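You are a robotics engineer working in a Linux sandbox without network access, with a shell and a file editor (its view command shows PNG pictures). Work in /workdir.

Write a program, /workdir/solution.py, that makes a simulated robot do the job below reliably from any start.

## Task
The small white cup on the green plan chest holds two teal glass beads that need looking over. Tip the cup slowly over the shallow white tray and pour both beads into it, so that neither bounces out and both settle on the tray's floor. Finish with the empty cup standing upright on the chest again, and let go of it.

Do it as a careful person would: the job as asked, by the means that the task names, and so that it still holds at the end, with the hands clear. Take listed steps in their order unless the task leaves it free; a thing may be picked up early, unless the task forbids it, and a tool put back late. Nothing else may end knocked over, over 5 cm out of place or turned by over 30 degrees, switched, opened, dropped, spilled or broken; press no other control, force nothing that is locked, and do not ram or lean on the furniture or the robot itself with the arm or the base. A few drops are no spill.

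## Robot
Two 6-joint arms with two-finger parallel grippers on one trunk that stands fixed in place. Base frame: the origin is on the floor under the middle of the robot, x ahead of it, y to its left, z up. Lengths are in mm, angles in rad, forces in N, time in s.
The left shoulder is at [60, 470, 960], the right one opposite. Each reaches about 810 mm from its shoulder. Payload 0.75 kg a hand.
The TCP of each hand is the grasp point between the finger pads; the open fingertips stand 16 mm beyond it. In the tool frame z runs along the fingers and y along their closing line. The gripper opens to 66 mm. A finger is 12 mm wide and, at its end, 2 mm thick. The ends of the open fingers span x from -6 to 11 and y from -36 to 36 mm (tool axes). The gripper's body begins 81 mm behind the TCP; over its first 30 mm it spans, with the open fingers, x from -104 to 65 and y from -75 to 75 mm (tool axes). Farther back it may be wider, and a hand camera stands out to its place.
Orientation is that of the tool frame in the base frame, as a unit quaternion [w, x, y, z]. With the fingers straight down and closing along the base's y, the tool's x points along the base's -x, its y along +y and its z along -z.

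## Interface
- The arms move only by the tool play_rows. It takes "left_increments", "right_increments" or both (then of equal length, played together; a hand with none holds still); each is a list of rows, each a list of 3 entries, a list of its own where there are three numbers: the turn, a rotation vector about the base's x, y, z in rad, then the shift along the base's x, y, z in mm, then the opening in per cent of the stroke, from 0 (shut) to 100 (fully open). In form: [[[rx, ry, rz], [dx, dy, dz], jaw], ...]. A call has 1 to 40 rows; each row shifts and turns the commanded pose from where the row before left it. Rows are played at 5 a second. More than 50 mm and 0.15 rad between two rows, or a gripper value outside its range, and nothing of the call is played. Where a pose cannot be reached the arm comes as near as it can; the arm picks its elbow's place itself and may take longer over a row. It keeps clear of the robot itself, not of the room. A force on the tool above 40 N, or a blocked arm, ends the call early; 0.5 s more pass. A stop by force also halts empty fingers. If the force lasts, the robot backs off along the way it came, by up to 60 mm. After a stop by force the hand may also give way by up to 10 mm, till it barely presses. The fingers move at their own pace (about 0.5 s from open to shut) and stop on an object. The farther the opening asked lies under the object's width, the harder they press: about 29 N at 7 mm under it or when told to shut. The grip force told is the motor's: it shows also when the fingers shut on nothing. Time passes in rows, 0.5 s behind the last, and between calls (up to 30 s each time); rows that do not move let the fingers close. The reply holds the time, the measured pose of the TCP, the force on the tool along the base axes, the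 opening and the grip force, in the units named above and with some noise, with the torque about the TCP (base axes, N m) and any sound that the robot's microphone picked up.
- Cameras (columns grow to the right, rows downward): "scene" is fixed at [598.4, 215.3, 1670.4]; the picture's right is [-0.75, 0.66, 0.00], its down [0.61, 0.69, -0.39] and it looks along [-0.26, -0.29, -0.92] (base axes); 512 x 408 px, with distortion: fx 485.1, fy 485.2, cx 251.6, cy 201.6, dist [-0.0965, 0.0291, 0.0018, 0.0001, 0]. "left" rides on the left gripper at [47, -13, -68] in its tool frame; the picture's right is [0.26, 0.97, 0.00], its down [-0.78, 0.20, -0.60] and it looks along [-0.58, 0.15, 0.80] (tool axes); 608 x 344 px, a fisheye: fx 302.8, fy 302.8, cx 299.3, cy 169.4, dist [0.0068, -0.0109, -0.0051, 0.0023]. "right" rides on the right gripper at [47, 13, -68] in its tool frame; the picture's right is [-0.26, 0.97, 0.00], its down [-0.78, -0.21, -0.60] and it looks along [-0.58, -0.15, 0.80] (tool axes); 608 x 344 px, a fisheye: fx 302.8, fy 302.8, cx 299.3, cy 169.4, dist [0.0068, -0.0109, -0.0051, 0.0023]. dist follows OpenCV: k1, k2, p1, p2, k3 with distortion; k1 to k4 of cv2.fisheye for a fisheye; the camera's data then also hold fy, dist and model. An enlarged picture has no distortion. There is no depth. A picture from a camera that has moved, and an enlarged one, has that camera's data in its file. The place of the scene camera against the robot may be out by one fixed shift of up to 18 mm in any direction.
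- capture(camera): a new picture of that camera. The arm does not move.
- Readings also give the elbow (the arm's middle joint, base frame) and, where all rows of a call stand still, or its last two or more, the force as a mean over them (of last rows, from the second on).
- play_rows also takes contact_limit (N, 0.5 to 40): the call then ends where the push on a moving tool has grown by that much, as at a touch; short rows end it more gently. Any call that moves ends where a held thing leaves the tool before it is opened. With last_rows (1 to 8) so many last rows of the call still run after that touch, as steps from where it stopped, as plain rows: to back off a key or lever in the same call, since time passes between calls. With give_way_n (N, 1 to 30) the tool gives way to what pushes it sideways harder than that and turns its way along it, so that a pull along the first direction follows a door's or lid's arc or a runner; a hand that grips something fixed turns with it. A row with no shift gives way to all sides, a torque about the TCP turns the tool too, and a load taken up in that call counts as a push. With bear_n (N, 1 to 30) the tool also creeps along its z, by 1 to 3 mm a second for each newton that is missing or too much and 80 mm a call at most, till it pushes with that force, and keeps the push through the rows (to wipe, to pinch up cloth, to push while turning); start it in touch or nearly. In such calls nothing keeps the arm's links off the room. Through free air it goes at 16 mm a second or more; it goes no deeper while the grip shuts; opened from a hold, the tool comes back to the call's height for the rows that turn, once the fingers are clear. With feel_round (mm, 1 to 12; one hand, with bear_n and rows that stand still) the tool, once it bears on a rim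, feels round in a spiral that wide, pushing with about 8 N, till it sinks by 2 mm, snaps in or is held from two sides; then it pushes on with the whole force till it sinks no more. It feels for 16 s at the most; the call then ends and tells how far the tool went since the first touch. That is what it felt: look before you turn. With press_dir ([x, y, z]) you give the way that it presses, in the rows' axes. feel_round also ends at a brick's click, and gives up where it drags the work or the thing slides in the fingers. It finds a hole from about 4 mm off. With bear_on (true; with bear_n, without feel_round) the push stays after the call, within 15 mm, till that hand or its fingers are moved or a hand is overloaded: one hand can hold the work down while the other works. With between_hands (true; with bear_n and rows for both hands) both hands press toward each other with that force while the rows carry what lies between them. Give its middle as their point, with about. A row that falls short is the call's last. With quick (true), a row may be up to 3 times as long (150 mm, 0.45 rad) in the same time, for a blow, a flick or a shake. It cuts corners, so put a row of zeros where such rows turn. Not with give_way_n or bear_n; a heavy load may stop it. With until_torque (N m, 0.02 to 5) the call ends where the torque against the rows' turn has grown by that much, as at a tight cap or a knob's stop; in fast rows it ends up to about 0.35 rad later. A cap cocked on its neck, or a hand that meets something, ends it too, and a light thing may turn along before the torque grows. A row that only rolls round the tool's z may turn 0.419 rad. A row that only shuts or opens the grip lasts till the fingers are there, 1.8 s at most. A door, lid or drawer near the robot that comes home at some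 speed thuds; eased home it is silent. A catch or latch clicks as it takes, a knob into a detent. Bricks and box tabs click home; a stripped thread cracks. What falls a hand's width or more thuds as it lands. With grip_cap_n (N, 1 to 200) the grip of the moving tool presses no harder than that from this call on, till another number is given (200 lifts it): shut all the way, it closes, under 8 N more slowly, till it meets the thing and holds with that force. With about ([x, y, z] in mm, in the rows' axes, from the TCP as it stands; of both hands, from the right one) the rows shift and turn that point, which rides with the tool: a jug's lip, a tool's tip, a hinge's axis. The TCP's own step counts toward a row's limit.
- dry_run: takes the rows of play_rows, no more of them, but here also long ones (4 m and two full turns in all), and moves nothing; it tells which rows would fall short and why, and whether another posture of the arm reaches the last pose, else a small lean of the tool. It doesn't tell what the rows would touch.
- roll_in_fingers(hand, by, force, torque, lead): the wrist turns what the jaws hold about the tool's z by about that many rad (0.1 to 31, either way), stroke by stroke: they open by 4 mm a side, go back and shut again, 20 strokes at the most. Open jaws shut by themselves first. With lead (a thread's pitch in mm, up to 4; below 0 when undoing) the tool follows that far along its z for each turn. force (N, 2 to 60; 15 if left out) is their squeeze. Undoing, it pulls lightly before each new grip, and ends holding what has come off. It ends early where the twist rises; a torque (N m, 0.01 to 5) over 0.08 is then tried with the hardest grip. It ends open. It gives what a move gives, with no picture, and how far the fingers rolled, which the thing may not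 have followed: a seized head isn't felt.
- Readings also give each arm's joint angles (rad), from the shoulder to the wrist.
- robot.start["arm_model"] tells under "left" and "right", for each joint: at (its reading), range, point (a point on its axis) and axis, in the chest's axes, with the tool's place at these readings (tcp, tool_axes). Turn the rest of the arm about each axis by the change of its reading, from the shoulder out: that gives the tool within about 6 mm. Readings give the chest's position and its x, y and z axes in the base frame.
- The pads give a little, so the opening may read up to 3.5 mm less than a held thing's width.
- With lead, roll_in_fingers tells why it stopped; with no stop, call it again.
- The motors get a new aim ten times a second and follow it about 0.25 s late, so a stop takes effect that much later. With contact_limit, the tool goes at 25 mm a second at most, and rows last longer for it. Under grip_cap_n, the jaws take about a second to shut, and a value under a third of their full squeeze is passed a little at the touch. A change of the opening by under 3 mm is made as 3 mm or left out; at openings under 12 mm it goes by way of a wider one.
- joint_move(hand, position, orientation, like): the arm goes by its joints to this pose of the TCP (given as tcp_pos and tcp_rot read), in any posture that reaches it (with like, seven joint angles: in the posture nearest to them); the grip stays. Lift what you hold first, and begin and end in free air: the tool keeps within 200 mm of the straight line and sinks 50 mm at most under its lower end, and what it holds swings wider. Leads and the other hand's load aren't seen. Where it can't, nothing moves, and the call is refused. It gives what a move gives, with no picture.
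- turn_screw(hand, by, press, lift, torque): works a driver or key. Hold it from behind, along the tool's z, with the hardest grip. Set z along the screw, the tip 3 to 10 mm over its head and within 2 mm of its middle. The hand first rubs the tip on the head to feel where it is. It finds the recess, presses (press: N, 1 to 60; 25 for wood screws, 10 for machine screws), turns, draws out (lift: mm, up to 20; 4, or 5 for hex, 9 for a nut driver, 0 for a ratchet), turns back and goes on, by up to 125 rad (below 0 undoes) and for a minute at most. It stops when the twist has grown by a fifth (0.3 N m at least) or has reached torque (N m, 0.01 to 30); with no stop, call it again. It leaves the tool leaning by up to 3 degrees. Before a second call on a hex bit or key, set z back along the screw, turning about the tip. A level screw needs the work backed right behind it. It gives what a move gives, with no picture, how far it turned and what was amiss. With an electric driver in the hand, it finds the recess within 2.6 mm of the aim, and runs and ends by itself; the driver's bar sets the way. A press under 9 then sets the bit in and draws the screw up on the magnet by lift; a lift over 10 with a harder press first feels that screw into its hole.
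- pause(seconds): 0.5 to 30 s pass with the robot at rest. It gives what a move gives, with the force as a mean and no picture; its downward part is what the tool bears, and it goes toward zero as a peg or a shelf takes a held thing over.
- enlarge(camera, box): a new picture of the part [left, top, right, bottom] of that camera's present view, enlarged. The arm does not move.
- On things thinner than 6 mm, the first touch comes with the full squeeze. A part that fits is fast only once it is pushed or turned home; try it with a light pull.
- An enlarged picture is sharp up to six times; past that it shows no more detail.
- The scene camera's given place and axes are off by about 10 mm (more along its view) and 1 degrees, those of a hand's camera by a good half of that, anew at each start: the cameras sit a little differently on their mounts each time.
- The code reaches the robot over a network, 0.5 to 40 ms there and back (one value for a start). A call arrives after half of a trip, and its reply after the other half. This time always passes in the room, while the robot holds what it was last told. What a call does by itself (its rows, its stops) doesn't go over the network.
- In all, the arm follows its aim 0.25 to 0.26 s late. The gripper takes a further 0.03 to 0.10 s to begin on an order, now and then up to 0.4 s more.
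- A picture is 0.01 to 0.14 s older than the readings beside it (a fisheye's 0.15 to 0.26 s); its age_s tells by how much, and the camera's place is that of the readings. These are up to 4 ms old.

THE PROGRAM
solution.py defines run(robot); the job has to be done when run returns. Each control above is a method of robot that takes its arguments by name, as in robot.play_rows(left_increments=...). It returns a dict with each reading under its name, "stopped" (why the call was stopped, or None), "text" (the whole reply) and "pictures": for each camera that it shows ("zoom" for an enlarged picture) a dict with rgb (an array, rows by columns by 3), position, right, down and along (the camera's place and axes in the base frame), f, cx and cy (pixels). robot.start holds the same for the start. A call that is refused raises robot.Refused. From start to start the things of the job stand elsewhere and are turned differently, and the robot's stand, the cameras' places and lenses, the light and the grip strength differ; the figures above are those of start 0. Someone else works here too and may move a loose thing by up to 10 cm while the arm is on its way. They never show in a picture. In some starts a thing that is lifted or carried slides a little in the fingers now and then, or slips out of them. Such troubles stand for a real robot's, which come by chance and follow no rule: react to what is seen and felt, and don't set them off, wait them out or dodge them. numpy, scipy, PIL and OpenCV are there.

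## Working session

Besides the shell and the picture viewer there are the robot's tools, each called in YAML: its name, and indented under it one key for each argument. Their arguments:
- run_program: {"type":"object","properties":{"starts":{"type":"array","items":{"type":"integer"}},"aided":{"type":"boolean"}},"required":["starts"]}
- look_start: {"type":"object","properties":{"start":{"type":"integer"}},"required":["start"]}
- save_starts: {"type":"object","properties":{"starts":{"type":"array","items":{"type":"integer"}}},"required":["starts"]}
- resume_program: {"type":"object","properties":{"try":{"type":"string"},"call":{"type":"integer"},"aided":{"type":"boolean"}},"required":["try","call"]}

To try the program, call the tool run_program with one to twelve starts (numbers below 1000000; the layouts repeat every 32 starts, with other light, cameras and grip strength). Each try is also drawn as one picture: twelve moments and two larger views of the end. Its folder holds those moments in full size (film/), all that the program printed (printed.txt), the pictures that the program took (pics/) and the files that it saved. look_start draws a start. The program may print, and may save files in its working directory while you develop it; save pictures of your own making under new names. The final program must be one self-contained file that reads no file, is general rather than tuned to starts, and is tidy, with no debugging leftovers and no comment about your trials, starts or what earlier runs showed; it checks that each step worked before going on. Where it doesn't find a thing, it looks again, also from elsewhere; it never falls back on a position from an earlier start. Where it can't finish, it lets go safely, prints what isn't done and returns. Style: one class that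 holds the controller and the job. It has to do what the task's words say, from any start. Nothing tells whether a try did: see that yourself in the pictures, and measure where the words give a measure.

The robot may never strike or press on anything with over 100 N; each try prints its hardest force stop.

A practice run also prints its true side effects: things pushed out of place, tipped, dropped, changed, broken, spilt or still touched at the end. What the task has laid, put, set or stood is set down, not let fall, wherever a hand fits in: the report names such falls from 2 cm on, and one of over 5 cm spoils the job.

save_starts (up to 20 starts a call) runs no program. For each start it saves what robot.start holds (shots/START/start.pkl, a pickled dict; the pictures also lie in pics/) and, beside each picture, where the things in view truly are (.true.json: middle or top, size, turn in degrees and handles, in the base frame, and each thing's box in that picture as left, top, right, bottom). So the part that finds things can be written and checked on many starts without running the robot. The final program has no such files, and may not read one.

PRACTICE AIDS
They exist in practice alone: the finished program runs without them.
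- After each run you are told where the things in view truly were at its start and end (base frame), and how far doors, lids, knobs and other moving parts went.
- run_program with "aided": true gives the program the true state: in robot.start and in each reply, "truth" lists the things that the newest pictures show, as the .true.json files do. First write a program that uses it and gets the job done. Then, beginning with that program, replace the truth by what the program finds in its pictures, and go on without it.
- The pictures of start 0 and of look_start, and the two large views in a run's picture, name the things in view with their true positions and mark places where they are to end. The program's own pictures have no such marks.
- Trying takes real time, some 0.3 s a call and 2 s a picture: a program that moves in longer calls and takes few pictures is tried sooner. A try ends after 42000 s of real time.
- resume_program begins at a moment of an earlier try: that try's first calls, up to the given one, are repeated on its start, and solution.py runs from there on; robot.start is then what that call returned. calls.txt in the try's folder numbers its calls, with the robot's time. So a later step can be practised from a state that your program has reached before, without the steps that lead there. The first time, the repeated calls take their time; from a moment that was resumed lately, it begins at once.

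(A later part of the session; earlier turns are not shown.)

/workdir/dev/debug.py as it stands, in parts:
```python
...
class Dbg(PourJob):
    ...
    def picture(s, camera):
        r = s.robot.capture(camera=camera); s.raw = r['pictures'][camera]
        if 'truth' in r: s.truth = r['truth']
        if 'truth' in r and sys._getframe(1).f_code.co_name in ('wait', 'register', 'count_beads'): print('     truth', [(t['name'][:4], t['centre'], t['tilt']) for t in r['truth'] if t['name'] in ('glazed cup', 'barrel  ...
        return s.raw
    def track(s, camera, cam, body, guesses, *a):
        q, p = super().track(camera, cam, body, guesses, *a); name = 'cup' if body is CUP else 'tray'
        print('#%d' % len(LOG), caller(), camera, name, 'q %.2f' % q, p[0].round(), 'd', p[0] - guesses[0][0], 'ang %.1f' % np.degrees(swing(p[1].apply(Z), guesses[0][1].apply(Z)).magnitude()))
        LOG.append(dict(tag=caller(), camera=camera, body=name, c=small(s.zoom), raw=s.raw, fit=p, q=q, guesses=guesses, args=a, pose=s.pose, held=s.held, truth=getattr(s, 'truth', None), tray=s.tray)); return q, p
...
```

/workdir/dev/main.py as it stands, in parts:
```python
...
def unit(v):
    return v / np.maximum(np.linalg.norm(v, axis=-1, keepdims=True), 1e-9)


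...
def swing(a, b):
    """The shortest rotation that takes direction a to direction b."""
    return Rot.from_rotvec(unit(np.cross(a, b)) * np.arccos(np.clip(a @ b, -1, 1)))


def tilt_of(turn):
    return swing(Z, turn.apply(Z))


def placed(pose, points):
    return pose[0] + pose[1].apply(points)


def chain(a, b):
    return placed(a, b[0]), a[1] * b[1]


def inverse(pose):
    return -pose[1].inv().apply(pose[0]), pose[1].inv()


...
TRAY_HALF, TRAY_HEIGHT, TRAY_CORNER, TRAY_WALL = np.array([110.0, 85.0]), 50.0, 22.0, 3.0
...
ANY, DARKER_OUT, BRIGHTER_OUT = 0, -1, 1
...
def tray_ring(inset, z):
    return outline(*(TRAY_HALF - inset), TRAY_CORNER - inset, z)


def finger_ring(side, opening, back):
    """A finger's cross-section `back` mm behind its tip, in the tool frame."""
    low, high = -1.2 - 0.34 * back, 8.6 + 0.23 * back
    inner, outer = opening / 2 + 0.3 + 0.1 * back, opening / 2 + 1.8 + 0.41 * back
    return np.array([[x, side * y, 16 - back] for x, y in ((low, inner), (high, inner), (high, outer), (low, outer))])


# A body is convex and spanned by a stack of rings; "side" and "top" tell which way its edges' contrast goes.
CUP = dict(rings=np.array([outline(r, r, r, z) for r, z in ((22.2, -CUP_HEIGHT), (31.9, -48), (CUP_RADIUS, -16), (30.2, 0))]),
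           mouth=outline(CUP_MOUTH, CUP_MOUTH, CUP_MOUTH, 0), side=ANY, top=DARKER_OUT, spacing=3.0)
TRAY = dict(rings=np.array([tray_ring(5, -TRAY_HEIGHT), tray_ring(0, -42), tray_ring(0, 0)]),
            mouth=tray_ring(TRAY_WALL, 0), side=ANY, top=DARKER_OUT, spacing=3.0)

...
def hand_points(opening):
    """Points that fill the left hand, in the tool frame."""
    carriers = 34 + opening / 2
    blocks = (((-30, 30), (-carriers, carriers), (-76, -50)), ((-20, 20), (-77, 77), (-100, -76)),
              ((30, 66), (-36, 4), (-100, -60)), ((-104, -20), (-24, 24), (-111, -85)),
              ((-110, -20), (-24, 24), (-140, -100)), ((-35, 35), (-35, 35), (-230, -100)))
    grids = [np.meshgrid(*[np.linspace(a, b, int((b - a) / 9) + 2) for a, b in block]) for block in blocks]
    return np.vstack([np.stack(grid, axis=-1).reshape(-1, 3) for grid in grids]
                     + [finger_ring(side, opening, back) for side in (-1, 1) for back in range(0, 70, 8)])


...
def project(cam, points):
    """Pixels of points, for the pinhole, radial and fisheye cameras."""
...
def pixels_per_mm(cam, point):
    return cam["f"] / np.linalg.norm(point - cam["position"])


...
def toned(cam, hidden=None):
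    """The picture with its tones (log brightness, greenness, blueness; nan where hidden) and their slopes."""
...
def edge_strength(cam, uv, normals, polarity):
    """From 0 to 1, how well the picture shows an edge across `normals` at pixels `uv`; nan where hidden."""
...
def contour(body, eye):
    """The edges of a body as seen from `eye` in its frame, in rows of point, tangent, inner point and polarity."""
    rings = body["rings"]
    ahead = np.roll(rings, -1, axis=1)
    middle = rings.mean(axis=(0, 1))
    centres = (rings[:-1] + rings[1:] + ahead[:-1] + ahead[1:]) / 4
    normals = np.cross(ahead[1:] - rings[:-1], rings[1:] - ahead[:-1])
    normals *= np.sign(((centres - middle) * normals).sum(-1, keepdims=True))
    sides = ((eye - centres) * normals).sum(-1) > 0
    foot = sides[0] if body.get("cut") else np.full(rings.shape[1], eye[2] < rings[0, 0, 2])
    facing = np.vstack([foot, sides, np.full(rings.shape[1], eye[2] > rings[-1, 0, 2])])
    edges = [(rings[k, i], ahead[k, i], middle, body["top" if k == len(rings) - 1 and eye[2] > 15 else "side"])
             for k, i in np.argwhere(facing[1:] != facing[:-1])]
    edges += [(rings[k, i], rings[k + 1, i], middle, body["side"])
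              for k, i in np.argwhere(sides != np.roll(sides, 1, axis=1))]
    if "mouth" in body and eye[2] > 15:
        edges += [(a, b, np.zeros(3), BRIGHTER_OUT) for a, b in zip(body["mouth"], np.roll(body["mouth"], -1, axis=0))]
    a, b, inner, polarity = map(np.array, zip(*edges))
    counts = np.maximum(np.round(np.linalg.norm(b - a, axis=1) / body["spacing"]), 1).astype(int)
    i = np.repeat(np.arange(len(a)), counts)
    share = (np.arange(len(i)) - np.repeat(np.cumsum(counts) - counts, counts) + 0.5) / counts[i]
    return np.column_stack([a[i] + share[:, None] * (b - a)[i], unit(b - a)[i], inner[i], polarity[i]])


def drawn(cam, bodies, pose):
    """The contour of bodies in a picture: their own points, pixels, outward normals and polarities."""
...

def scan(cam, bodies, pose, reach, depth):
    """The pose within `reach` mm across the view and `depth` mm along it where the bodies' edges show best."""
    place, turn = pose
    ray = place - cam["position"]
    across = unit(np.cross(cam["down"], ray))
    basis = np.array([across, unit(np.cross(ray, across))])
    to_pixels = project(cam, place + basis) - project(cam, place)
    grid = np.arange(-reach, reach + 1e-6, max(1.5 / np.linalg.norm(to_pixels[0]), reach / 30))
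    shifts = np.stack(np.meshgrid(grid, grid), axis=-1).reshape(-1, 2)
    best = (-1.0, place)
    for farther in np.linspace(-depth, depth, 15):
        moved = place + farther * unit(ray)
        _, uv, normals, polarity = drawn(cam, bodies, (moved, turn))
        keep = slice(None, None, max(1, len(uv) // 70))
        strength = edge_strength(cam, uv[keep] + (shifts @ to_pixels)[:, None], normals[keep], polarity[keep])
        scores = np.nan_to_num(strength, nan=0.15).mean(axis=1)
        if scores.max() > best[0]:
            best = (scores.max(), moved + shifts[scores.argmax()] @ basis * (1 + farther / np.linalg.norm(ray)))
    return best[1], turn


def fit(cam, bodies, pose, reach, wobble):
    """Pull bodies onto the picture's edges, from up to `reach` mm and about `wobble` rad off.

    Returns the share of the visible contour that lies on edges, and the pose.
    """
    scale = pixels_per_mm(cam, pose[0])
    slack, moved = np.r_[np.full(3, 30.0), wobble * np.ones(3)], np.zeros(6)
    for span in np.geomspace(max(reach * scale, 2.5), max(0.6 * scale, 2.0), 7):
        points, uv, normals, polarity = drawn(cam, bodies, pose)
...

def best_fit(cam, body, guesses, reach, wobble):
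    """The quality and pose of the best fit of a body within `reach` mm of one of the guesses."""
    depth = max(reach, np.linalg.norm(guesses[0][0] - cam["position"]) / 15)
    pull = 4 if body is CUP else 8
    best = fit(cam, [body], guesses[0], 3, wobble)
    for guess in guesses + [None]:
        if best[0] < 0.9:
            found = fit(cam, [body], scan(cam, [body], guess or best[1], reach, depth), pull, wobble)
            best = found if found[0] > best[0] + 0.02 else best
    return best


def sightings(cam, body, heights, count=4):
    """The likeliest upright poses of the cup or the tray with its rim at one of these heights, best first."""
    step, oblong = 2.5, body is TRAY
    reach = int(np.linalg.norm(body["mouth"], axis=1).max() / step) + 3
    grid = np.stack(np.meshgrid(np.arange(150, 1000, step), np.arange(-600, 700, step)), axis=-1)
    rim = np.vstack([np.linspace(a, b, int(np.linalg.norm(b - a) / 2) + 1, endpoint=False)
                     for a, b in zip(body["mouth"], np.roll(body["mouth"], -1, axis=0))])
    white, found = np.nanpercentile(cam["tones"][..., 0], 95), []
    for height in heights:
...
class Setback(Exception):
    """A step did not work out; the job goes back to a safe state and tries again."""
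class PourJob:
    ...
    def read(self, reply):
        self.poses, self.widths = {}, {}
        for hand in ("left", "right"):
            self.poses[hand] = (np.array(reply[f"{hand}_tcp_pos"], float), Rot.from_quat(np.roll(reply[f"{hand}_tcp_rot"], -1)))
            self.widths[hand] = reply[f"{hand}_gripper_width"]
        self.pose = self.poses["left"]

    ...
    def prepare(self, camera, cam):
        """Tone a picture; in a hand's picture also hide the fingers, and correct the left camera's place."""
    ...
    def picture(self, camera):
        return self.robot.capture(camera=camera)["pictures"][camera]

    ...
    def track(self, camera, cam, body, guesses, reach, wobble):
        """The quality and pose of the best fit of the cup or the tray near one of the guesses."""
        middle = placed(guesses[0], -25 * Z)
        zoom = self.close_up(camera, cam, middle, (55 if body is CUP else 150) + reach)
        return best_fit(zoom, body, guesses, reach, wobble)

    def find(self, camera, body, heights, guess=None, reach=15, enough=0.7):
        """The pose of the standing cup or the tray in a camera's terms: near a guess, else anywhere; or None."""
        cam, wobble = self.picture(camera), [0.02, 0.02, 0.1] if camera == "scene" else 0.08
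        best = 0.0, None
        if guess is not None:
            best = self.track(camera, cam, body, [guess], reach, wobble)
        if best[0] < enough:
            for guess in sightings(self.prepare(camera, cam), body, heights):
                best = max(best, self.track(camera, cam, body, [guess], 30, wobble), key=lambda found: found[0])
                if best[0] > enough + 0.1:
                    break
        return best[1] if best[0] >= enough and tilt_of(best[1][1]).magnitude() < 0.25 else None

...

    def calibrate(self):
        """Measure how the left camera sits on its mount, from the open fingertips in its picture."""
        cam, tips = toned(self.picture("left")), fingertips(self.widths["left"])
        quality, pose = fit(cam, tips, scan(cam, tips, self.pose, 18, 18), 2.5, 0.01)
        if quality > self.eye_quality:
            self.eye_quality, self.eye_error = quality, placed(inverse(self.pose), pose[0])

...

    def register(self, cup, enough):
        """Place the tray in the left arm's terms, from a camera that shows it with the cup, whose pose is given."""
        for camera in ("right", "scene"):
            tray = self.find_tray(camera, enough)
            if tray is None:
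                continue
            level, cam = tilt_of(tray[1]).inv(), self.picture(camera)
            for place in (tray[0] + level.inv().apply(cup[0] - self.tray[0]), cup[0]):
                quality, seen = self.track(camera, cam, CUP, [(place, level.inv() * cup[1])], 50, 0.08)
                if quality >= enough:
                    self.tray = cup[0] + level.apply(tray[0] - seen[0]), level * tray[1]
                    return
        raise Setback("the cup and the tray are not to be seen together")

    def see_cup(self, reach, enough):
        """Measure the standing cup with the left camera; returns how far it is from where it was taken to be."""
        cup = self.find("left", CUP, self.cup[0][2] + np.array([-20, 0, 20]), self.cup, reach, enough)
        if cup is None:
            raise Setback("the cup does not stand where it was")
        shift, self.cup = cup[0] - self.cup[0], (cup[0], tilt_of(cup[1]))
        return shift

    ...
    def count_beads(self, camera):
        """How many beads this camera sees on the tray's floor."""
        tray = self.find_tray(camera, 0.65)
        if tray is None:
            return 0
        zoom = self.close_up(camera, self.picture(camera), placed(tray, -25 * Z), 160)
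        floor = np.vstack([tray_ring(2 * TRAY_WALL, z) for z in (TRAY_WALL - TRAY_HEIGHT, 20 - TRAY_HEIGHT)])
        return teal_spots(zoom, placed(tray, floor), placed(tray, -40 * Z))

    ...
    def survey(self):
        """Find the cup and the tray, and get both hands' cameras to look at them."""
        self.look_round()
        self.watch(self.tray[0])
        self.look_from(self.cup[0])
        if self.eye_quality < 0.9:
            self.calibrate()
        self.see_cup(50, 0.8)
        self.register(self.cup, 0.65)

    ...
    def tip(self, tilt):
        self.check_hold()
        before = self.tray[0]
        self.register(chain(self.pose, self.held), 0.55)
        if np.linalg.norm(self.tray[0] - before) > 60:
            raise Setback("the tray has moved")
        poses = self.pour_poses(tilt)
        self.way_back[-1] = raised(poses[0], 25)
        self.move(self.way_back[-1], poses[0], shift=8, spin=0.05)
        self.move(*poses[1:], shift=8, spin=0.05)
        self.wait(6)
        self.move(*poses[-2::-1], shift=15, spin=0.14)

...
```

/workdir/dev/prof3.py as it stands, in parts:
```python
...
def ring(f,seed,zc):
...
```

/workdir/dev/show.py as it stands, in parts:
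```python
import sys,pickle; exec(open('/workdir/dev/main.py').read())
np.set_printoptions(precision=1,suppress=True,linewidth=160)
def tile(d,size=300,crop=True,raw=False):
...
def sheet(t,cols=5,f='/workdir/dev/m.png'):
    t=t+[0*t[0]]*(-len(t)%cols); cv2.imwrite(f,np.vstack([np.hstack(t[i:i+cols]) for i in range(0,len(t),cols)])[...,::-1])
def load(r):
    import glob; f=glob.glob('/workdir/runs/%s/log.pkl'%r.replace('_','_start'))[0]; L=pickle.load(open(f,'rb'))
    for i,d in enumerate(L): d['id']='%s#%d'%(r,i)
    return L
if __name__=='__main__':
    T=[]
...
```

View /workdir/dev/m.png

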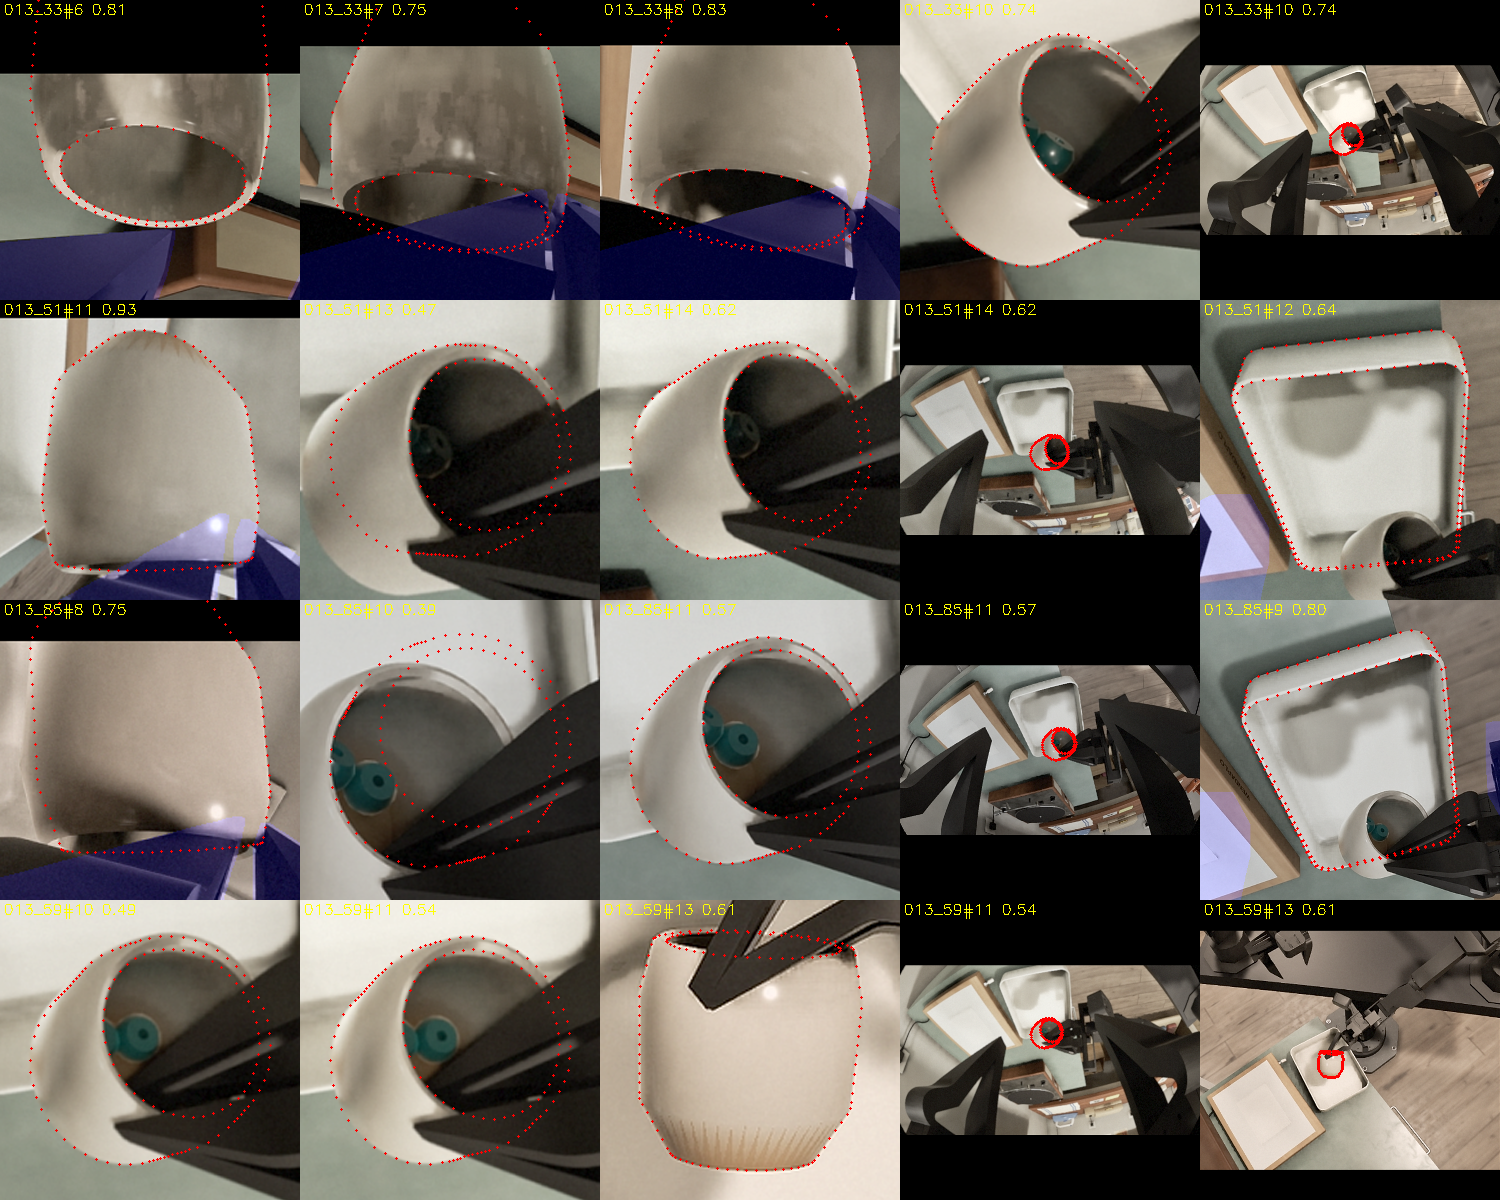

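```bash
cd /workdir; cp dev/main.py dev/main_v1.py; python - <<'E'
import re
s=open('dev/main.py').read()
s=s.replace('''# A body is convex and spanned by a stack of rings; "side" and "top" tell which way its edges' contrast goes.
''','''# A body is convex and spanned by a stack of rings; "side" and "top" tell which way its edges' contrast goes.
# It may have a "screen": points that fill something which moves with it and can hide its edges.
''')
s=s.replace('''side=ANY, top=DARKER_OUT, spacing=3.0)
TRAY''','''side=ANY, top=DARKER_OUT, spacing=3.0, size=55, pull=4)
TRAY''')
s=s.replace('''mouth=tray_ring(TRAY_WALL, 0), side=ANY, top=DARKER_OUT, spacing=3.0)''','''mouth=tray_ring(TRAY_WALL, 0), side=ANY, top=DARKER_OUT, spacing=3.0, size=150, pull=8)''')
s=s.replace('''    return np.vstack([np.stack(grid, axis=-1).reshape(-1, 3) for grid in grids]
                     + [finger_ring(side, opening, back) for side in (-1, 1) for back in range(0, 70, 8)])
''','''    rings = [finger_ring(side, opening, back) for side in (-1, 1) for back in range(0, 70, 5)]
    fingers = [np.linspace(ring[[0, 3]], ring[[1, 2]], 5) for ring in rings]
    return np.vstack([part.reshape(-1, 3) for part in fingers + [np.stack(grid, axis=-1) for grid in grids]])
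''')
s=s.replace('''    return np.column_stack([a[i] + share[:, None] * (b - a)[i], unit(b - a)[i], inner[i], polarity[i]])
''','''    rows = np.column_stack([a[i] + share[:, None] * (b - a)[i], unit(b - a)[i], inner[i], polarity[i]])
    if "screen" in body:
        rays, screen = rows[:, :3] - eye, body["screen"] - eye
        depth = unit(rays) @ screen.T
        hides = ((screen ** 2).sum(axis=1) - depth ** 2 < 5 ** 2) & (depth < np.linalg.norm(rays, axis=1)[:, None] + 5)
        rows = rows[~hides.any(axis=1)]
    return rows
''')
s=s.replace('''    pull = 4 if body is CUP else 8
''','')
s=s.replace('reach, depth), pull, wobble)','reach, depth), body["pull"], wobble)')
s=s.replace('(55 if body is CUP else 150) + reach','body["size"] + reach')
open('dev/main.py','w').write(s)
E
cat > dev/t_held.py <<'E'
import sys,glob,time; exec(open('/workdir/dev/show.py').read().split("if __name__")[0])
def prep(d): return toned(d['c'],d['c']['mask'].astype(np.uint8))
rng=np.random.default_rng(0); T=[]
for r in sys.argv[1:]:
  for f in sorted(glob.glob('/workdir/runs/%s_start*/log.pkl'%r)):
    n=f.split('/')[-2].replace('start',''); L=load(n)
    c=[d for d in L if d['tag'].startswith('tip') and d.get('body')=='cup' and d['camera']=='right']
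    if not c: continue
    d=max(c,key=lambda d:d['q']); cam=prep(d); hp=hand_points(6.5); hp=hp[hp[:,2]>-105]
    body=dict(CUP,screen=placed(inverse(d['held']),hp))
    # keep yaw of the guess
    q0,ref=fit(cam,[body],d['fit'],3,0.08); out=[]; t=time.time()
    for k in range(8):
        g=(ref[0]+rng.normal(0,13,3),Rot.from_rotvec(rng.normal(0,.06,3))*d['guesses'][0][1])
        q,p=best_fit(cam,body,[g],50,0.08); out.append('%.2f/%.0f'%(q,np.linalg.norm(p[0]-ref[0])))
    print(n,'old %.2f new %.2f'%(d['q'],q0),(ref[0]-d['fit'][0]),*out,'%.1fs'%((time.time()-t)/8))
E
python dev/t_held.py 012 013
```

```text
013_33 old 0.74 new 0.77 [ 0.3  0.2 -0.4] 0.77/0 0.78/0 0.74/0 0.74/0 0.77/0 0.77/0 0.78/0 0.73/0 1.0s
013_46 old 0.68 new 0.83 [-0.3 -0.2  0.3] 0.88/0 0.89/0 0.81/0 0.84/0 0.84/0 0.81/0 0.87/0 0.89/0 0.9s
013_51 old 0.62 new 0.77 [ 0.2  0.2 -0.3] 0.60/49 0.76/0 0.75/0 0.61/48 0.75/0 0.74/0 0.67/61 0.77/0 0.7s
013_59 old 0.54 new 0.67 [-0.2 -0.1  0.3] 0.69/7 0.73/0 0.69/0 0.73/0 0.73/0 0.74/7 0.69/7 0.69/0 0.8s
013_63 old 0.66 new 0.80 [ 0.2  0.2 -0.3] 0.80/0 0.80/0 0.79/0 0.82/0 0.80/0 0.80/0 0.80/0 0.80/0 0.9s
013_76 old 0.66 new 0.73 [-0.3 -0.2  0.4] 0.59/40 0.78/1 0.77/0 0.58/6 0.81/0 0.78/0 0.80/0 0.79/0 1.0s
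013_85 old 0.57 new 0.71 [ 0.   0.  -0.1] 0.72/0 0.42/41 0.77/0 0.73/0 0.73/0 0.71/0 0.73/0 0.74/0 0.9s
013_94 old 0.58 new 0.70 [ 0.3  0.2 -0.5] 0.73/1 0.68/1 0.68/1 0.71/0 0.61/10 0.67/1 0.70/0 0.68/1 0.8s
```

```bash
cd /workdir; cat > dev/t_reg.py <<'E'
import sys,glob,time; exec(open('/workdir/dev/show.py').read().split("if __name__")[0])
for r in sys.argv[1:]:
  for f in sorted(glob.glob('/workdir/runs/%s_start*/log.pkl'%r)):
    n=f.split('/')[-2].replace('start',''); L=load(n); tray={}
    for d in L:
        if d.get('body')=='tray' and d['q']>.55: tray[d['camera']]=d['fit']
        if d.get('body')=='cup' and d['camera']!='left' and d['q']>.5 and d['camera'] in tray and d['truth']:
            T={t['name']:t for t in d['truth']}; t=tray[d['camera']]; lv=tilt_of(t[1]).inv()
            est=lv.apply(placed(d['fit'],-32*Z)-placed(t,-25*Z)); tr=np.array(T['glazed cup']['centre'])-T['developing tray']['centre']
            print(d['id'],d['tag'][:8],d['camera'],'%.2f'%d['q'],'err',est-tr,'true',tr,'tilt est %.0f true'%np.degrees((tilt_of(lv*d['fit'][1])).magnitude()),T['glazed cup']['tilt'], 'read %.0f'%np.degrees(tilt_of(d['guesses'][0][1]).magnitude()))
E
python dev/t_reg.py 013; python dev/show.py 013_46:3,4,12,14,15 013_51:1,6,15,16,16f
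```

```text
013_33#4 survey right 0.76 err [ 3.1 -6.6  2.6] true [138. 111.   7.] tilt est 0 true 0 read 1
013_33#10 tip<pour right 0.74 err [-3.2 -1.8  3. ] true [ 16.  -3. 117.] tilt est 78 true 77 read 74
013_46#7 survey right 0.89 err [-2.7  1.   1. ] true [179. 145.   7.] tilt est 0 true 0 read 4
013_46#13 tip<pour right 0.68 err [-4.5 -2.9  4.2] true [ 19.  -2. 113.] tilt est 73 true 73 read 69
013_51#7 survey right 0.85 err [  9.  -13.3   1.7] true [162. 142.   7.] tilt est 0 true 0 read 3
013_51#14 tip<pour right 0.62 err [-1.3  1.1  0.9] true [-15.   9. 115.] tilt est 69 true 69 read 62
013_59#4 survey right 0.91 err [-6.4  5.3  1.3] true [184. 162.   7.] tilt est 0 true 0 read 4
013_59#11 tip<pour right 0.54 err [-0.1  0.5  0.3] true [ 13.  14. 100.] tilt est 64 true 63 read 63
013_59#13 tip<pour scene 0.61 err [-1.4 -0.1 -2.8] true [ 13.  14. 101.] tilt est 63 true 63 read 66
013_63#4 survey right 0.91 err [ 1.8 -4.4  2.1] true [152. 125.   7.] tilt est 0 true 0 read 4
013_63#10 tip<pour right 0.66 err [-2.2 -0.2  2.2] true [  4.   0. 108.] tilt est 74 true 74 read 70
013_76#4 survey right 0.91 err [-5.8  3.8  2.3] true [183. 140.   7.] tilt est 0 true 0 read 3
013_76#10 tip<pour right 0.66 err [-2.2 -1.9  2.4] true [ 19.  -2. 108.] tilt est 76 true 76 read 76
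013_85#4 survey right 0.94 err [-0.9 -0.2  1.8] true [167. 131.   7.] tilt est 0 true 0 read 4
013_85#11 tip<pour right 0.57 err [-0.4  1.   1.2] true [-1.  2. 99.] tilt est 61 true 60 read 65
013_94#7 survey right 0.93 err [-5.6  5.2  1.2] true [161. 137.   7.] tilt est 0 true 0 read 3
013_94#13 tip<pour right 0.58 err [ 3.4  1.3 -2.6] true [11.  1. 98.] tilt est 62 true 61 read 64
```

View /workdir/dev/m.png

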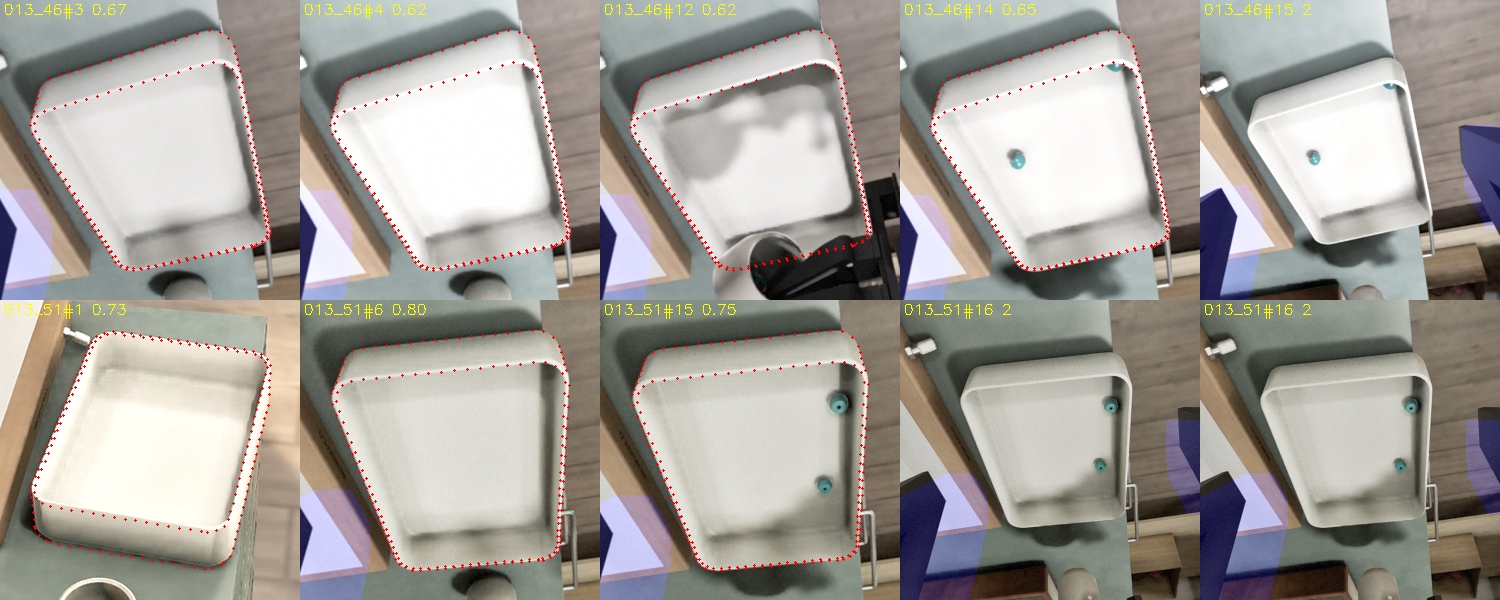

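```bash
cd /workdir; cat > dev/t_tray.py <<'E'
import sys,glob,time,json; exec(open('/workdir/dev/show.py').read().split("if __name__")[0])
def prep(d): return toned(d['c'],d['c']['mask'].astype(np.uint8))
NOM={k:v for k,v in TRAY.items() if k!='mouth'}
def metrics(cam,p):
    pts,uv,n,pol=drawn(cam,[NOM],p); sc=pixels_per_mm(cam,p[0]); sp=max(0.6*sc,2.0)*.5
    st=edge_strength(cam,uv+np.linspace(-sp,sp,5)[:,None,None]*n,n,pol); vis=~np.isnan(st[2]); on=np.nan_to_num(st).max(0)>.2
    return on[vis].mean() if vis.any() else 0
R=[];W=[]
for f in sorted(glob.glob('/workdir/runs/013_start*/log.pkl')):
    n=f.split('/')[-2].replace('start',''); L=load(n); c=[d for d in L if d.get('body')=='tray']
    for d in c:
        b=max((e for e in c if e['camera']==d['camera']),key=lambda e:e['q']); ok=np.linalg.norm(d['fit'][0]-b['fit'][0])<12
        (R if ok else W).append((d['q'],metrics(prep(d),d['fit'])))
print('log right',' '.join('%.2f/%.2f'%x for x in sorted(R))); print('log wrong',' '.join('%.2f/%.2f'%x for x in sorted(W)))
R=[];W=[]
for s in range(0,32):
    st=pickle.load(open('/workdir/shots/%d/start.pkl'%s,'rb')); cam=toned(st['pictures']['scene'])
    tj=json.load(open(glob.glob('/workdir/shots/%d/pics/*scene*.true.json'%s)[0])); tj=tj if isinstance(tj,list) else list(tj.values())[0]
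    t=[x for x in tj if x['name']=='developing tray'][0]['centre']
    for g in sightings(cam,TRAY,[805,826,847]):
        q,p=best_fit(cam,TRAY,[g],30,[.02,.02,.1]); ok=np.linalg.norm(p[0][:2]-t[:2])<35 and abs(np.sin(p[1].as_rotvec()[2]-.785))<.3
        (R if ok else W).append((q,metrics(cam,p)))
print('right',' '.join('%.2f/%.2f'%x for x in sorted(R)[:25])); print('wrong',' '.join('%.2f/%.2f'%x for x in sorted(W)[-15:])); print('wrong2',' '.join('%.2f/%.2f'%x for x in sorted(W,key=lambda x:x[1])[-10:]))
E
python dev/t_tray.py
```

```text
log right 0.62/0.85 0.62/1.00 0.64/0.88 0.65/1.00 0.67/1.00 0.68/0.81 0.69/0.85 0.71/0.82 0.72/0.90 0.72/1.00 0.73/1.00 0.73/0.87 0.75/0.99 0.78/0.99 0.79/0.99 0.80/1.00 0.80/0.86 0.86/1.00 0.88/0.95 0.90/1.00 0.90/0.99 0.91/0.97 0.91/1.00 0.92/1.00 0.93/0.99 0.93/1.00 0.93/0.99 0.93/0.99 0.94/1.00 0.94/1.00 0.95/1.00 0.96/0.99 0.96/1.00 0.96/0.99 0.96/1.00 0.97/0.99
log wrong 0.33/0.62 0.44/0.83 0.46/0.65 0.49/0.67 0.52/0.67 0.57/0.75Traceback (most recent call last):
  File "/workdir/dev/t_tray.py", line 19, in <module>
    t=[x for x in tj if x['name']=='developing tray'][0]['centre']
                  ^^
TypeError: 'float' object is not iterable
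```

```bash
cd /workdir; python - <<'E'
import json,glob
tj=json.load(open(glob.glob('/workdir/shots/0/pics/*scene*.true.json')[0])); print({k:(v if not isinstance(v,list) else len(v)) for k,v in tj.items()})
E
sed -i "s/else list(tj.values())\[0\]/else [v for v in tj.values() if isinstance(v,list) and isinstance(v[0],dict)][0]/" dev/t_tray.py; python dev/t_tray.py | tail -3
```

```text
{'time_s': 0.0, 'things': 5}
right 0.49/0.97 0.52/0.99 0.53/0.99 0.54/1.00 0.55/1.00 0.55/0.99 0.55/1.00 0.55/1.00 0.56/1.00 0.60/1.00 0.61/0.99 0.61/0.99 0.61/0.99 0.62/0.99 0.62/1.00 0.62/1.00 0.63/1.00 0.63/1.00 0.63/0.99 0.63/0.99 0.63/0.99 0.63/0.99 0.64/1.00 0.64/1.00 0.65/0.96
wrong 0.54/0.65 0.56/0.73 0.56/0.71 0.56/0.79 0.58/0.70 0.59/0.99 0.59/0.73 0.60/0.99 0.60/0.97 0.62/0.70 0.63/0.80 0.64/0.94 0.64/0.74 0.66/0.68 0.66/1.00
wrong2 0.49/0.91 0.47/0.92 0.44/0.93 0.47/0.94 0.51/0.94 0.64/0.94 0.60/0.97 0.59/0.99 0.60/0.99 0.66/1.00
```

```bash
cd /workdir; cat > dev/t_tray2.py <<'E'
exec(open('/workdir/dev/t_tray.py').read().split("R=[];W=[]")[0])
T=[]
for s in range(0,32):
    st=pickle.load(open('/workdir/shots/%d/start.pkl'%s,'rb')); cam=toned(st['pictures']['scene'])
    t=[x for x in json.load(open(glob.glob('/workdir/shots/%d/pics/*scene*.true.json'%s)[0]))['things'] if x['name']=='developing tray'][0]['centre']
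    for g in sightings(cam,TRAY,[805,826,847]):
        q,p=best_fit(cam,TRAY,[g],30,[.02,.02,.1]); ok=np.linalg.norm(p[0][:2]-t[:2])<35 and abs(np.sin(p[1].as_rotvec()[2]-.785))<.3
        m=metrics(cam,p)
        if not ok and m>.85: T.append(tile(dict(c=small if 0 else st['pictures']['scene'],fit=p,body='tray',q=q,id='%d %.2f'%(s,m)),size=250)); print(s,'%.2f %.2f'%(q,m),p[0]-t,np.degrees(p[1].as_rotvec()[2]).round())
sheet(T,cols=6)
E
python dev/t_tray2.py
```

```text
0 0.47 0.92 [ 100.5 -134.4  124.9] 45.0
6 0.66 1.00 [-41.1  10.8  30.9] 45.0
10 0.59 0.99 [17.5 30.6 19.8] 45.0
10 0.60 0.99 [17.7 30.7 20.2] 45.0
16 0.64 0.94 [167.7 -91.9  88.6] 44.0
17 0.60 0.97 [ 152.8 -153.7  168.5] 44.0
24 0.44 0.93 [ 105.5 -166.6  151.1] 44.0
25 0.51 0.94 [ 145.1 -204.1   99.6] 44.0
26 0.53 0.87 [176.5 -37.5 162.4] 45.0
28 0.46 0.90 [ 10.1 -34.9  22.9] 51.0
29 0.49 0.91 [ 111.  -160.7  143.4] 44.0
30 0.47 0.94 [ 115.3 -158.4   24.1] 44.0
```

View /workdir/dev/m.png

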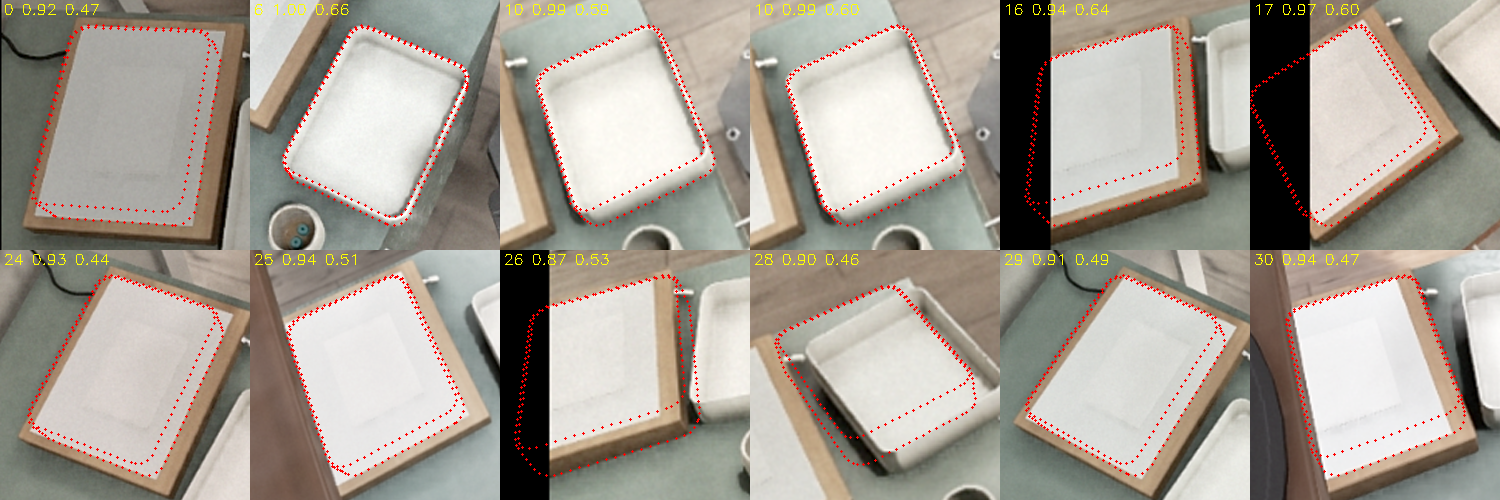

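```bash
cd /workdir; python - <<'E'
s=open('dev/main.py').read()
a=s.index('def scan('); b=s.index('def fit(')
s=s[:a]+'''def scan(cam, bodies, pose, reach, depth):
    """The poses within `reach` mm across the view and `depth` mm along it where the bodies' edges show best."""
    place, turn = pose
    ray = place - cam["position"]
    across = unit(np.cross(cam["down"], ray))
    basis = np.array([across, unit(np.cross(ray, across))])
    to_pixels = project(cam, place + basis) - project(cam, place)
    grid = np.arange(-reach, reach + 1e-6, max(1.5 / np.linalg.norm(to_pixels[0]), reach / 30))
    shifts = np.stack(np.meshgrid(grid, grid), axis=-1).reshape(-1, 2)
    found = []
    for farther in np.linspace(-depth, depth, 15):
        moved = place + farther * unit(ray)
        _, uv, normals, polarity = drawn(cam, bodies, (moved, turn))
        keep = slice(None, None, max(1, len(uv) // 70))
        strength = edge_strength(cam, uv[keep] + (shifts @ to_pixels)[:, None], normals[keep], polarity[keep])
        scores = np.nan_to_num(strength, nan=0.15).mean(axis=1)
        found.append((scores.max(), moved + shifts[scores.argmax()] @ basis * (1 + farther / np.linalg.norm(ray))))
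    best = []
    for _, place in sorted(found, key=lambda item: -item[0]):
        if all(np.linalg.norm(place - other) > depth / 4 for other, _ in best):
            best.append((place, turn))
    return best[:4]


'''+s[b:]
a=s.index('def best_fit('); b=s.index('def sightings(')
s=s[:a]+'''def best_fit(cam, body, guesses, reach, wobble):
    """The quality and pose of the best fit of a body within `reach` mm of one of the guesses."""
    depth = max(reach, np.linalg.norm(guesses[0][0] - cam["position"]) / 15)
    best = fit(cam, [body], guesses[0], 3, wobble)
    for guess in guesses + [None]:
        for start in scan(cam, [body], guess or best[1], reach, depth) if best[0] < 0.9 else []:
            if best[0] < 0.9:
                found = fit(cam, [body], start, body["pull"], wobble)
                best = found if found[0] > best[0] + 0.02 else best
    return best


'''+s[b:]
s=s.replace('scan(cam, tips, self.pose, 18, 18), 2.5','scan(cam, tips, self.pose, 18, 18)[0], 2.5')
open('dev/main.py','w').write(s)
E
python dev/t_held.py 013
```

```text
013_33 old 0.74 new 0.77 [ 0.3  0.2 -0.4] 0.77/0 0.80/0 0.77/0 0.77/0 0.77/0 0.79/0 0.78/0 0.79/0 1.4s
013_46 old 0.68 new 0.83 [-0.3 -0.2  0.3] 0.88/0 0.89/0 0.89/0 0.87/0 0.89/0 0.89/0 0.87/0 0.89/0 1.4s
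013_51 old 0.62 new 0.77 [ 0.2  0.2 -0.3] 0.77/0 0.74/0 0.75/0 0.79/0 0.78/0 0.74/0 0.68/60 0.77/0 1.1s
013_59 old 0.54 new 0.67 [-0.2 -0.1  0.3] 0.73/0 0.73/0 0.74/1 0.73/0 0.72/0 0.74/7 0.73/6 0.72/6 1.3s
013_63 old 0.66 new 0.80 [ 0.2  0.2 -0.3] 0.80/0 0.83/0 0.81/0 0.82/0 0.80/0 0.82/0 0.82/0 0.80/0 1.4s
013_76 old 0.66 new 0.73 [-0.3 -0.2  0.4] 0.80/0 0.81/0 0.81/0 0.80/0 0.81/0 0.80/0 0.80/0 0.79/0 1.4s
013_85 old 0.57 new 0.71 [ 0.   0.  -0.1] 0.72/0 0.74/0 0.77/0 0.73/0 0.73/0 0.77/1 0.76/0 0.74/0 1.3s
013_94 old 0.58 new 0.70 [ 0.3  0.2 -0.5] 0.73/1 0.68/1 0.68/1 0.71/0 0.65/10 0.67/1 0.72/0 0.68/1 1.3s
```

```bash
cd /workdir; cat > dev/t_held2.py <<'E'
import sys,glob,time; exec(open('/workdir/dev/show.py').read().split("if __name__")[0])
def prep(d): return toned(d['c'],d['c']['mask'].astype(np.uint8))
rng=np.random.default_rng(1); T=[]
for n in ('013_51','013_94','013_59'):
    L=load(n); c=[d for d in L if d['tag'].startswith('tip') and d.get('body')=='cup' and d['camera']=='right']
    d=max(c,key=lambda d:d['q']); cam=prep(d); hp=hand_points(6.5); hp=hp[hp[:,2]>-105]
    body=dict(CUP,screen=placed(inverse(d['held']),hp)); q0,ref=fit(cam,[body],d['fit'],3,0.08)
    for k in range(25):
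        g=(ref[0]+rng.normal(0,13,3),Rot.from_rotvec(rng.normal(0,.06,3))*d['guesses'][0][1])
        q,p=best_fit(cam,body,[g],50,0.08); e=np.linalg.norm(p[0]-ref[0])
        if e>5: T.append(tile(dict(d,fit=p,q=q,id='%s %.0f'%(n,e)),250)); print(n,'%.2f'%q,p[0]-ref[0],'guess off',g[0]-ref[0],'ang %.0f'%np.degrees(swing(g[1].apply(Z),ref[1].apply(Z)).magnitude()))
sheet(T[:12],6)
E
python dev/t_held2.py
```

```text
013_51 0.63 [ 27.9  20.2 -32.8] guess off [ 19.8 -19.8 -32.1] ang 15
013_94 0.59 [ 4.3  6.  -9.7] guess off [-14.9  -9.7   4.7] ang 9
013_59 0.73 [ 3.9  2.1 -4.7] guess off [18.7  0.   4.2] ang 4
013_59 0.75 [ 4.2  2.2 -5. ] guess off [ -8.2 -10.5  -4.8] ang 7
013_59 0.72 [ 3.9  2.1 -4.6] guess off [-21.7  18.1  -1.1] ang 7
013_59 0.74 [ 4.1  2.2 -4.9] guess off [  6.3  20.8 -29.7] ang 6
013_59 0.74 [ 4.3  2.3 -5.1] guess off [-17.1  -6.4   2.6] ang 5
013_59 0.73 [ 3.4  1.8 -4. ] guess off [ -7.   17.3 -17.6] ang 2
013_59 0.74 [ 4.2  2.2 -5. ] guess off [ 8.9 10.  -1.5] ang 9
013_59 0.75 [ 4.2  2.3 -5. ] guess off [  2.5   3.  -11.3] ang 8
013_59 0.73 [ 3.7  2.  -4.4] guess off [ 15.4 -13.  -29.6] ang 7
013_59 0.73 [ 3.9  2.1 -4.6] guess off [13.1 -7.9  3.7] ang 5
```

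View /workdir/dev/m.png

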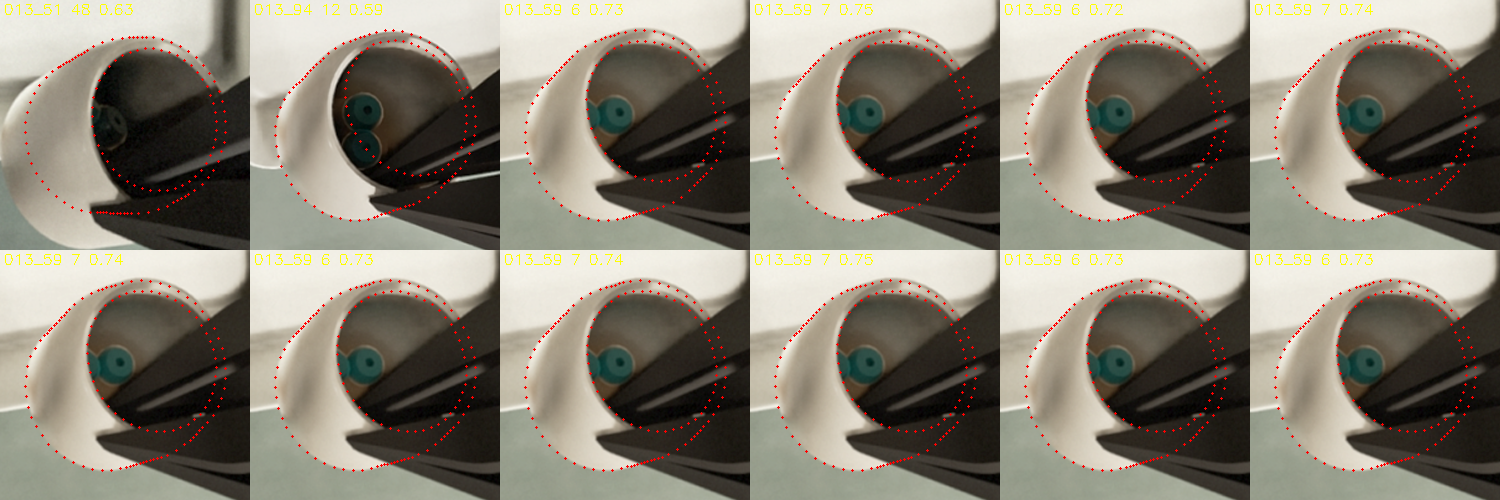

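```bash
cd /workdir; python - <<'E'
s=open('dev/main.py').read()
a=s.index('    def find(self'); b=s.index('    def calibrate(')
s=s[:a]+'''    def find(self, camera, body, heights, guess=None, reach=15, enough=0.65):
        """The pose of the standing cup or the tray in a camera's terms: near a guess, else anywhere; or None.

        A fit that bears the guess out needs less quality than one in a new place.
        """
        cam, wobble = self.picture(camera), [0.02, 0.02, 0.1] if camera == "scene" else 0.08
        fits = [] if guess is None else [self.track(camera, cam, body, [guess], reach, wobble)]
        sure = max(enough, body["sure"])
        if not fits or fits[0][0] < sure:
            for place in sightings(self.prepare(camera, cam), body, heights):
                fits.append(self.track(camera, cam, body, [place], 30, wobble))
                if fits[-1][0] > sure + 0.05:
                    break
        for quality, pose in sorted(fits, key=lambda found: -found[0]):
            expected = guess is not None and np.linalg.norm(pose[0] - guess[0]) < reach
            if (quality >= enough - 0.1 * expected and tilt_of(pose[1]).magnitude() < 0.25
                    and min(heights) - 25 < pose[0][2] < max(heights) + 25):
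                return pose
        return None

    def find_tray(self, camera):
        known = self.tray_in.get(camera)
        tray = self.find(camera, TRAY, self.tray[0][2] + np.arange(-45, 46, 18), known or self.tray, 15 if known else 50)
        if tray is not None:
            self.tray_in[camera] = tray
        return tray

'''+s[b:]
a=s.index('    def register('); b=s.index('    def see_cup(')
s=s[:a]+'''    def register(self, cup, body):
        """Place the tray in the left arm's terms, from a camera that shows it with the cup, whose pose is given."""
        best = 0.0, None
        for camera in ("right", "scene"):
            tray = self.find_tray(camera) if best[0] < 0.7 else None
            if tray is None:
                continue
            level, cam = tilt_of(tray[1]).inv(), self.picture(camera)
            for place in (tray[0] + level.inv().apply(cup[0] - self.tray[0]), cup[0]):
                if best[0] < 0.7:
                    quality, seen = self.track(camera, cam, body, [(place, level.inv() * cup[1])], 50, 0.08)
                    if quality > best[0]:
                        best = quality, (cup[0] + level.apply(tray[0] - seen[0]), level * tray[1])
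        if best[0] < 0.58:
            raise Setback("the cup and the tray are not to be seen together")
        self.tray = best[1]

'''+s[b:]
s=s.replace('self.register(self.cup, 0.65)','self.register(self.cup, CUP)')
s=s.replace('''        self.register(chain(self.pose, self.held), 0.55)
''','''        hand = placed(inverse(self.held), hand_points(self.widths["left"]))
        self.register(chain(self.pose, self.held), dict(CUP, screen=hand[np.linalg.norm(hand, axis=1) < 110]))
''')
s=s.replace('tray = self.find_tray(camera, 0.65)','tray = self.find_tray(camera)')
s=s.replace('size=55, pull=4)','size=55, pull=4, sure=0.65)').replace('size=150, pull=8)','size=150, pull=8, sure=0.78)')
open('dev/main.py','w').write(s)
d=open('dev/debug.py').read()
d=d.replace("name = 'cup' if body is CUP else 'tray'","name = 'tray' if body is TRAY else 'cup'")
open('dev/debug.py','w').write(d)
E
grep -n "see_cup(\|enough" dev/main.py; cat dev/mock.py | head -60
```

```text
540:    def find(self, camera, body, heights, guess=None, reach=15, enough=0.65):
547:        sure = max(enough, body["sure"])
555:            if (quality >= enough - 0.1 * expected and tilt_of(pose[1]).magnitude() < 0.25
582:                    self.cup = self.find(camera, CUP, range(720, 940, 50), enough=0.85)
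608:    def see_cup(self, reach, enough):
610:        cup = self.find("left", CUP, self.cup[0][2] + np.array([-20, 0, 20]), self.cup, reach, enough)
679:        self.see_cup(50, 0.8)
686:        shift = self.see_cup(30, 0.62)
692:        if np.linalg.norm(self.see_cup(15, 0.62)) > 8:
773:        self.see_cup(15, 0.62)
import sys,pickle,json,runpy,os,numpy as np
from scipy.spatial.transform import Rotation as Rot
sys.path.insert(0,'/workdir/dev'); import base
class M:
    class Refused(Exception): pass
    def __init__(s,n):
        s.start=pickle.load(open(f'/workdir/shots/{n}/start.pkl','rb')); s.start['truth']=json.load(open(f'/workdir/shots/{n}/pics/000_scene.true.json'))['things']
        s.p=np.array(s.start['left_tcp_pos']); s.R=base.qrot(s.start['left_tcp_rot']); s.qs=[]
    def rep(s):
        r=dict(s.start); q=base.ik(s.p,s.R); s.qs.append(q); r.update({'left_tcp_pos':s.p.tolist(),'left_tcp_rot':base.wq(s.R),'left_joint angles':q.round(3).tolist()}); return r
    def play_rows(s,left_increments=None,**k):
        for w,d,j in left_increments or []: s.p=s.p+d; s.R=Rot.from_rotvec(w)*s.R; s.rep()
        return s.rep()
    def joint_move(s,hand,position,orientation,like=None):
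        if hand=='left': s.p=np.array(position); s.R=base.qrot(orientation)
        return s.rep()
    def capture(s,camera): return s.rep()
    def enlarge(s,camera,box): r=s.rep(); r['pictures']=dict(zoom=r['pictures'][camera]); return r
    def pause(s,**k): return s.rep()
os.chdir('/tmp')
for n in sys.argv[1:]:
    m=M(int(n)); runpy.run_path('/workdir/solution.py')['run'](m); q=np.degrees(m.qs); print(n,'min',q.min(0),'max',q.max(0))
```

```bash
cd /workdir; sed -i 's/self.see_cup(50, 0.8)/self.see_cup(50, 0.85)/; s/self.see_cup(30, 0.62)/self.see_cup(30)/; s/self.see_cup(15, 0.62)/self.see_cup(15)/; s/def see_cup(self, reach, enough):/def see_cup(self, reach, enough=0.7):/' dev/main.py; cat dev/main.py dev/debug.py > solution.py; python -c "import solution"
```

```text
(no output)
```

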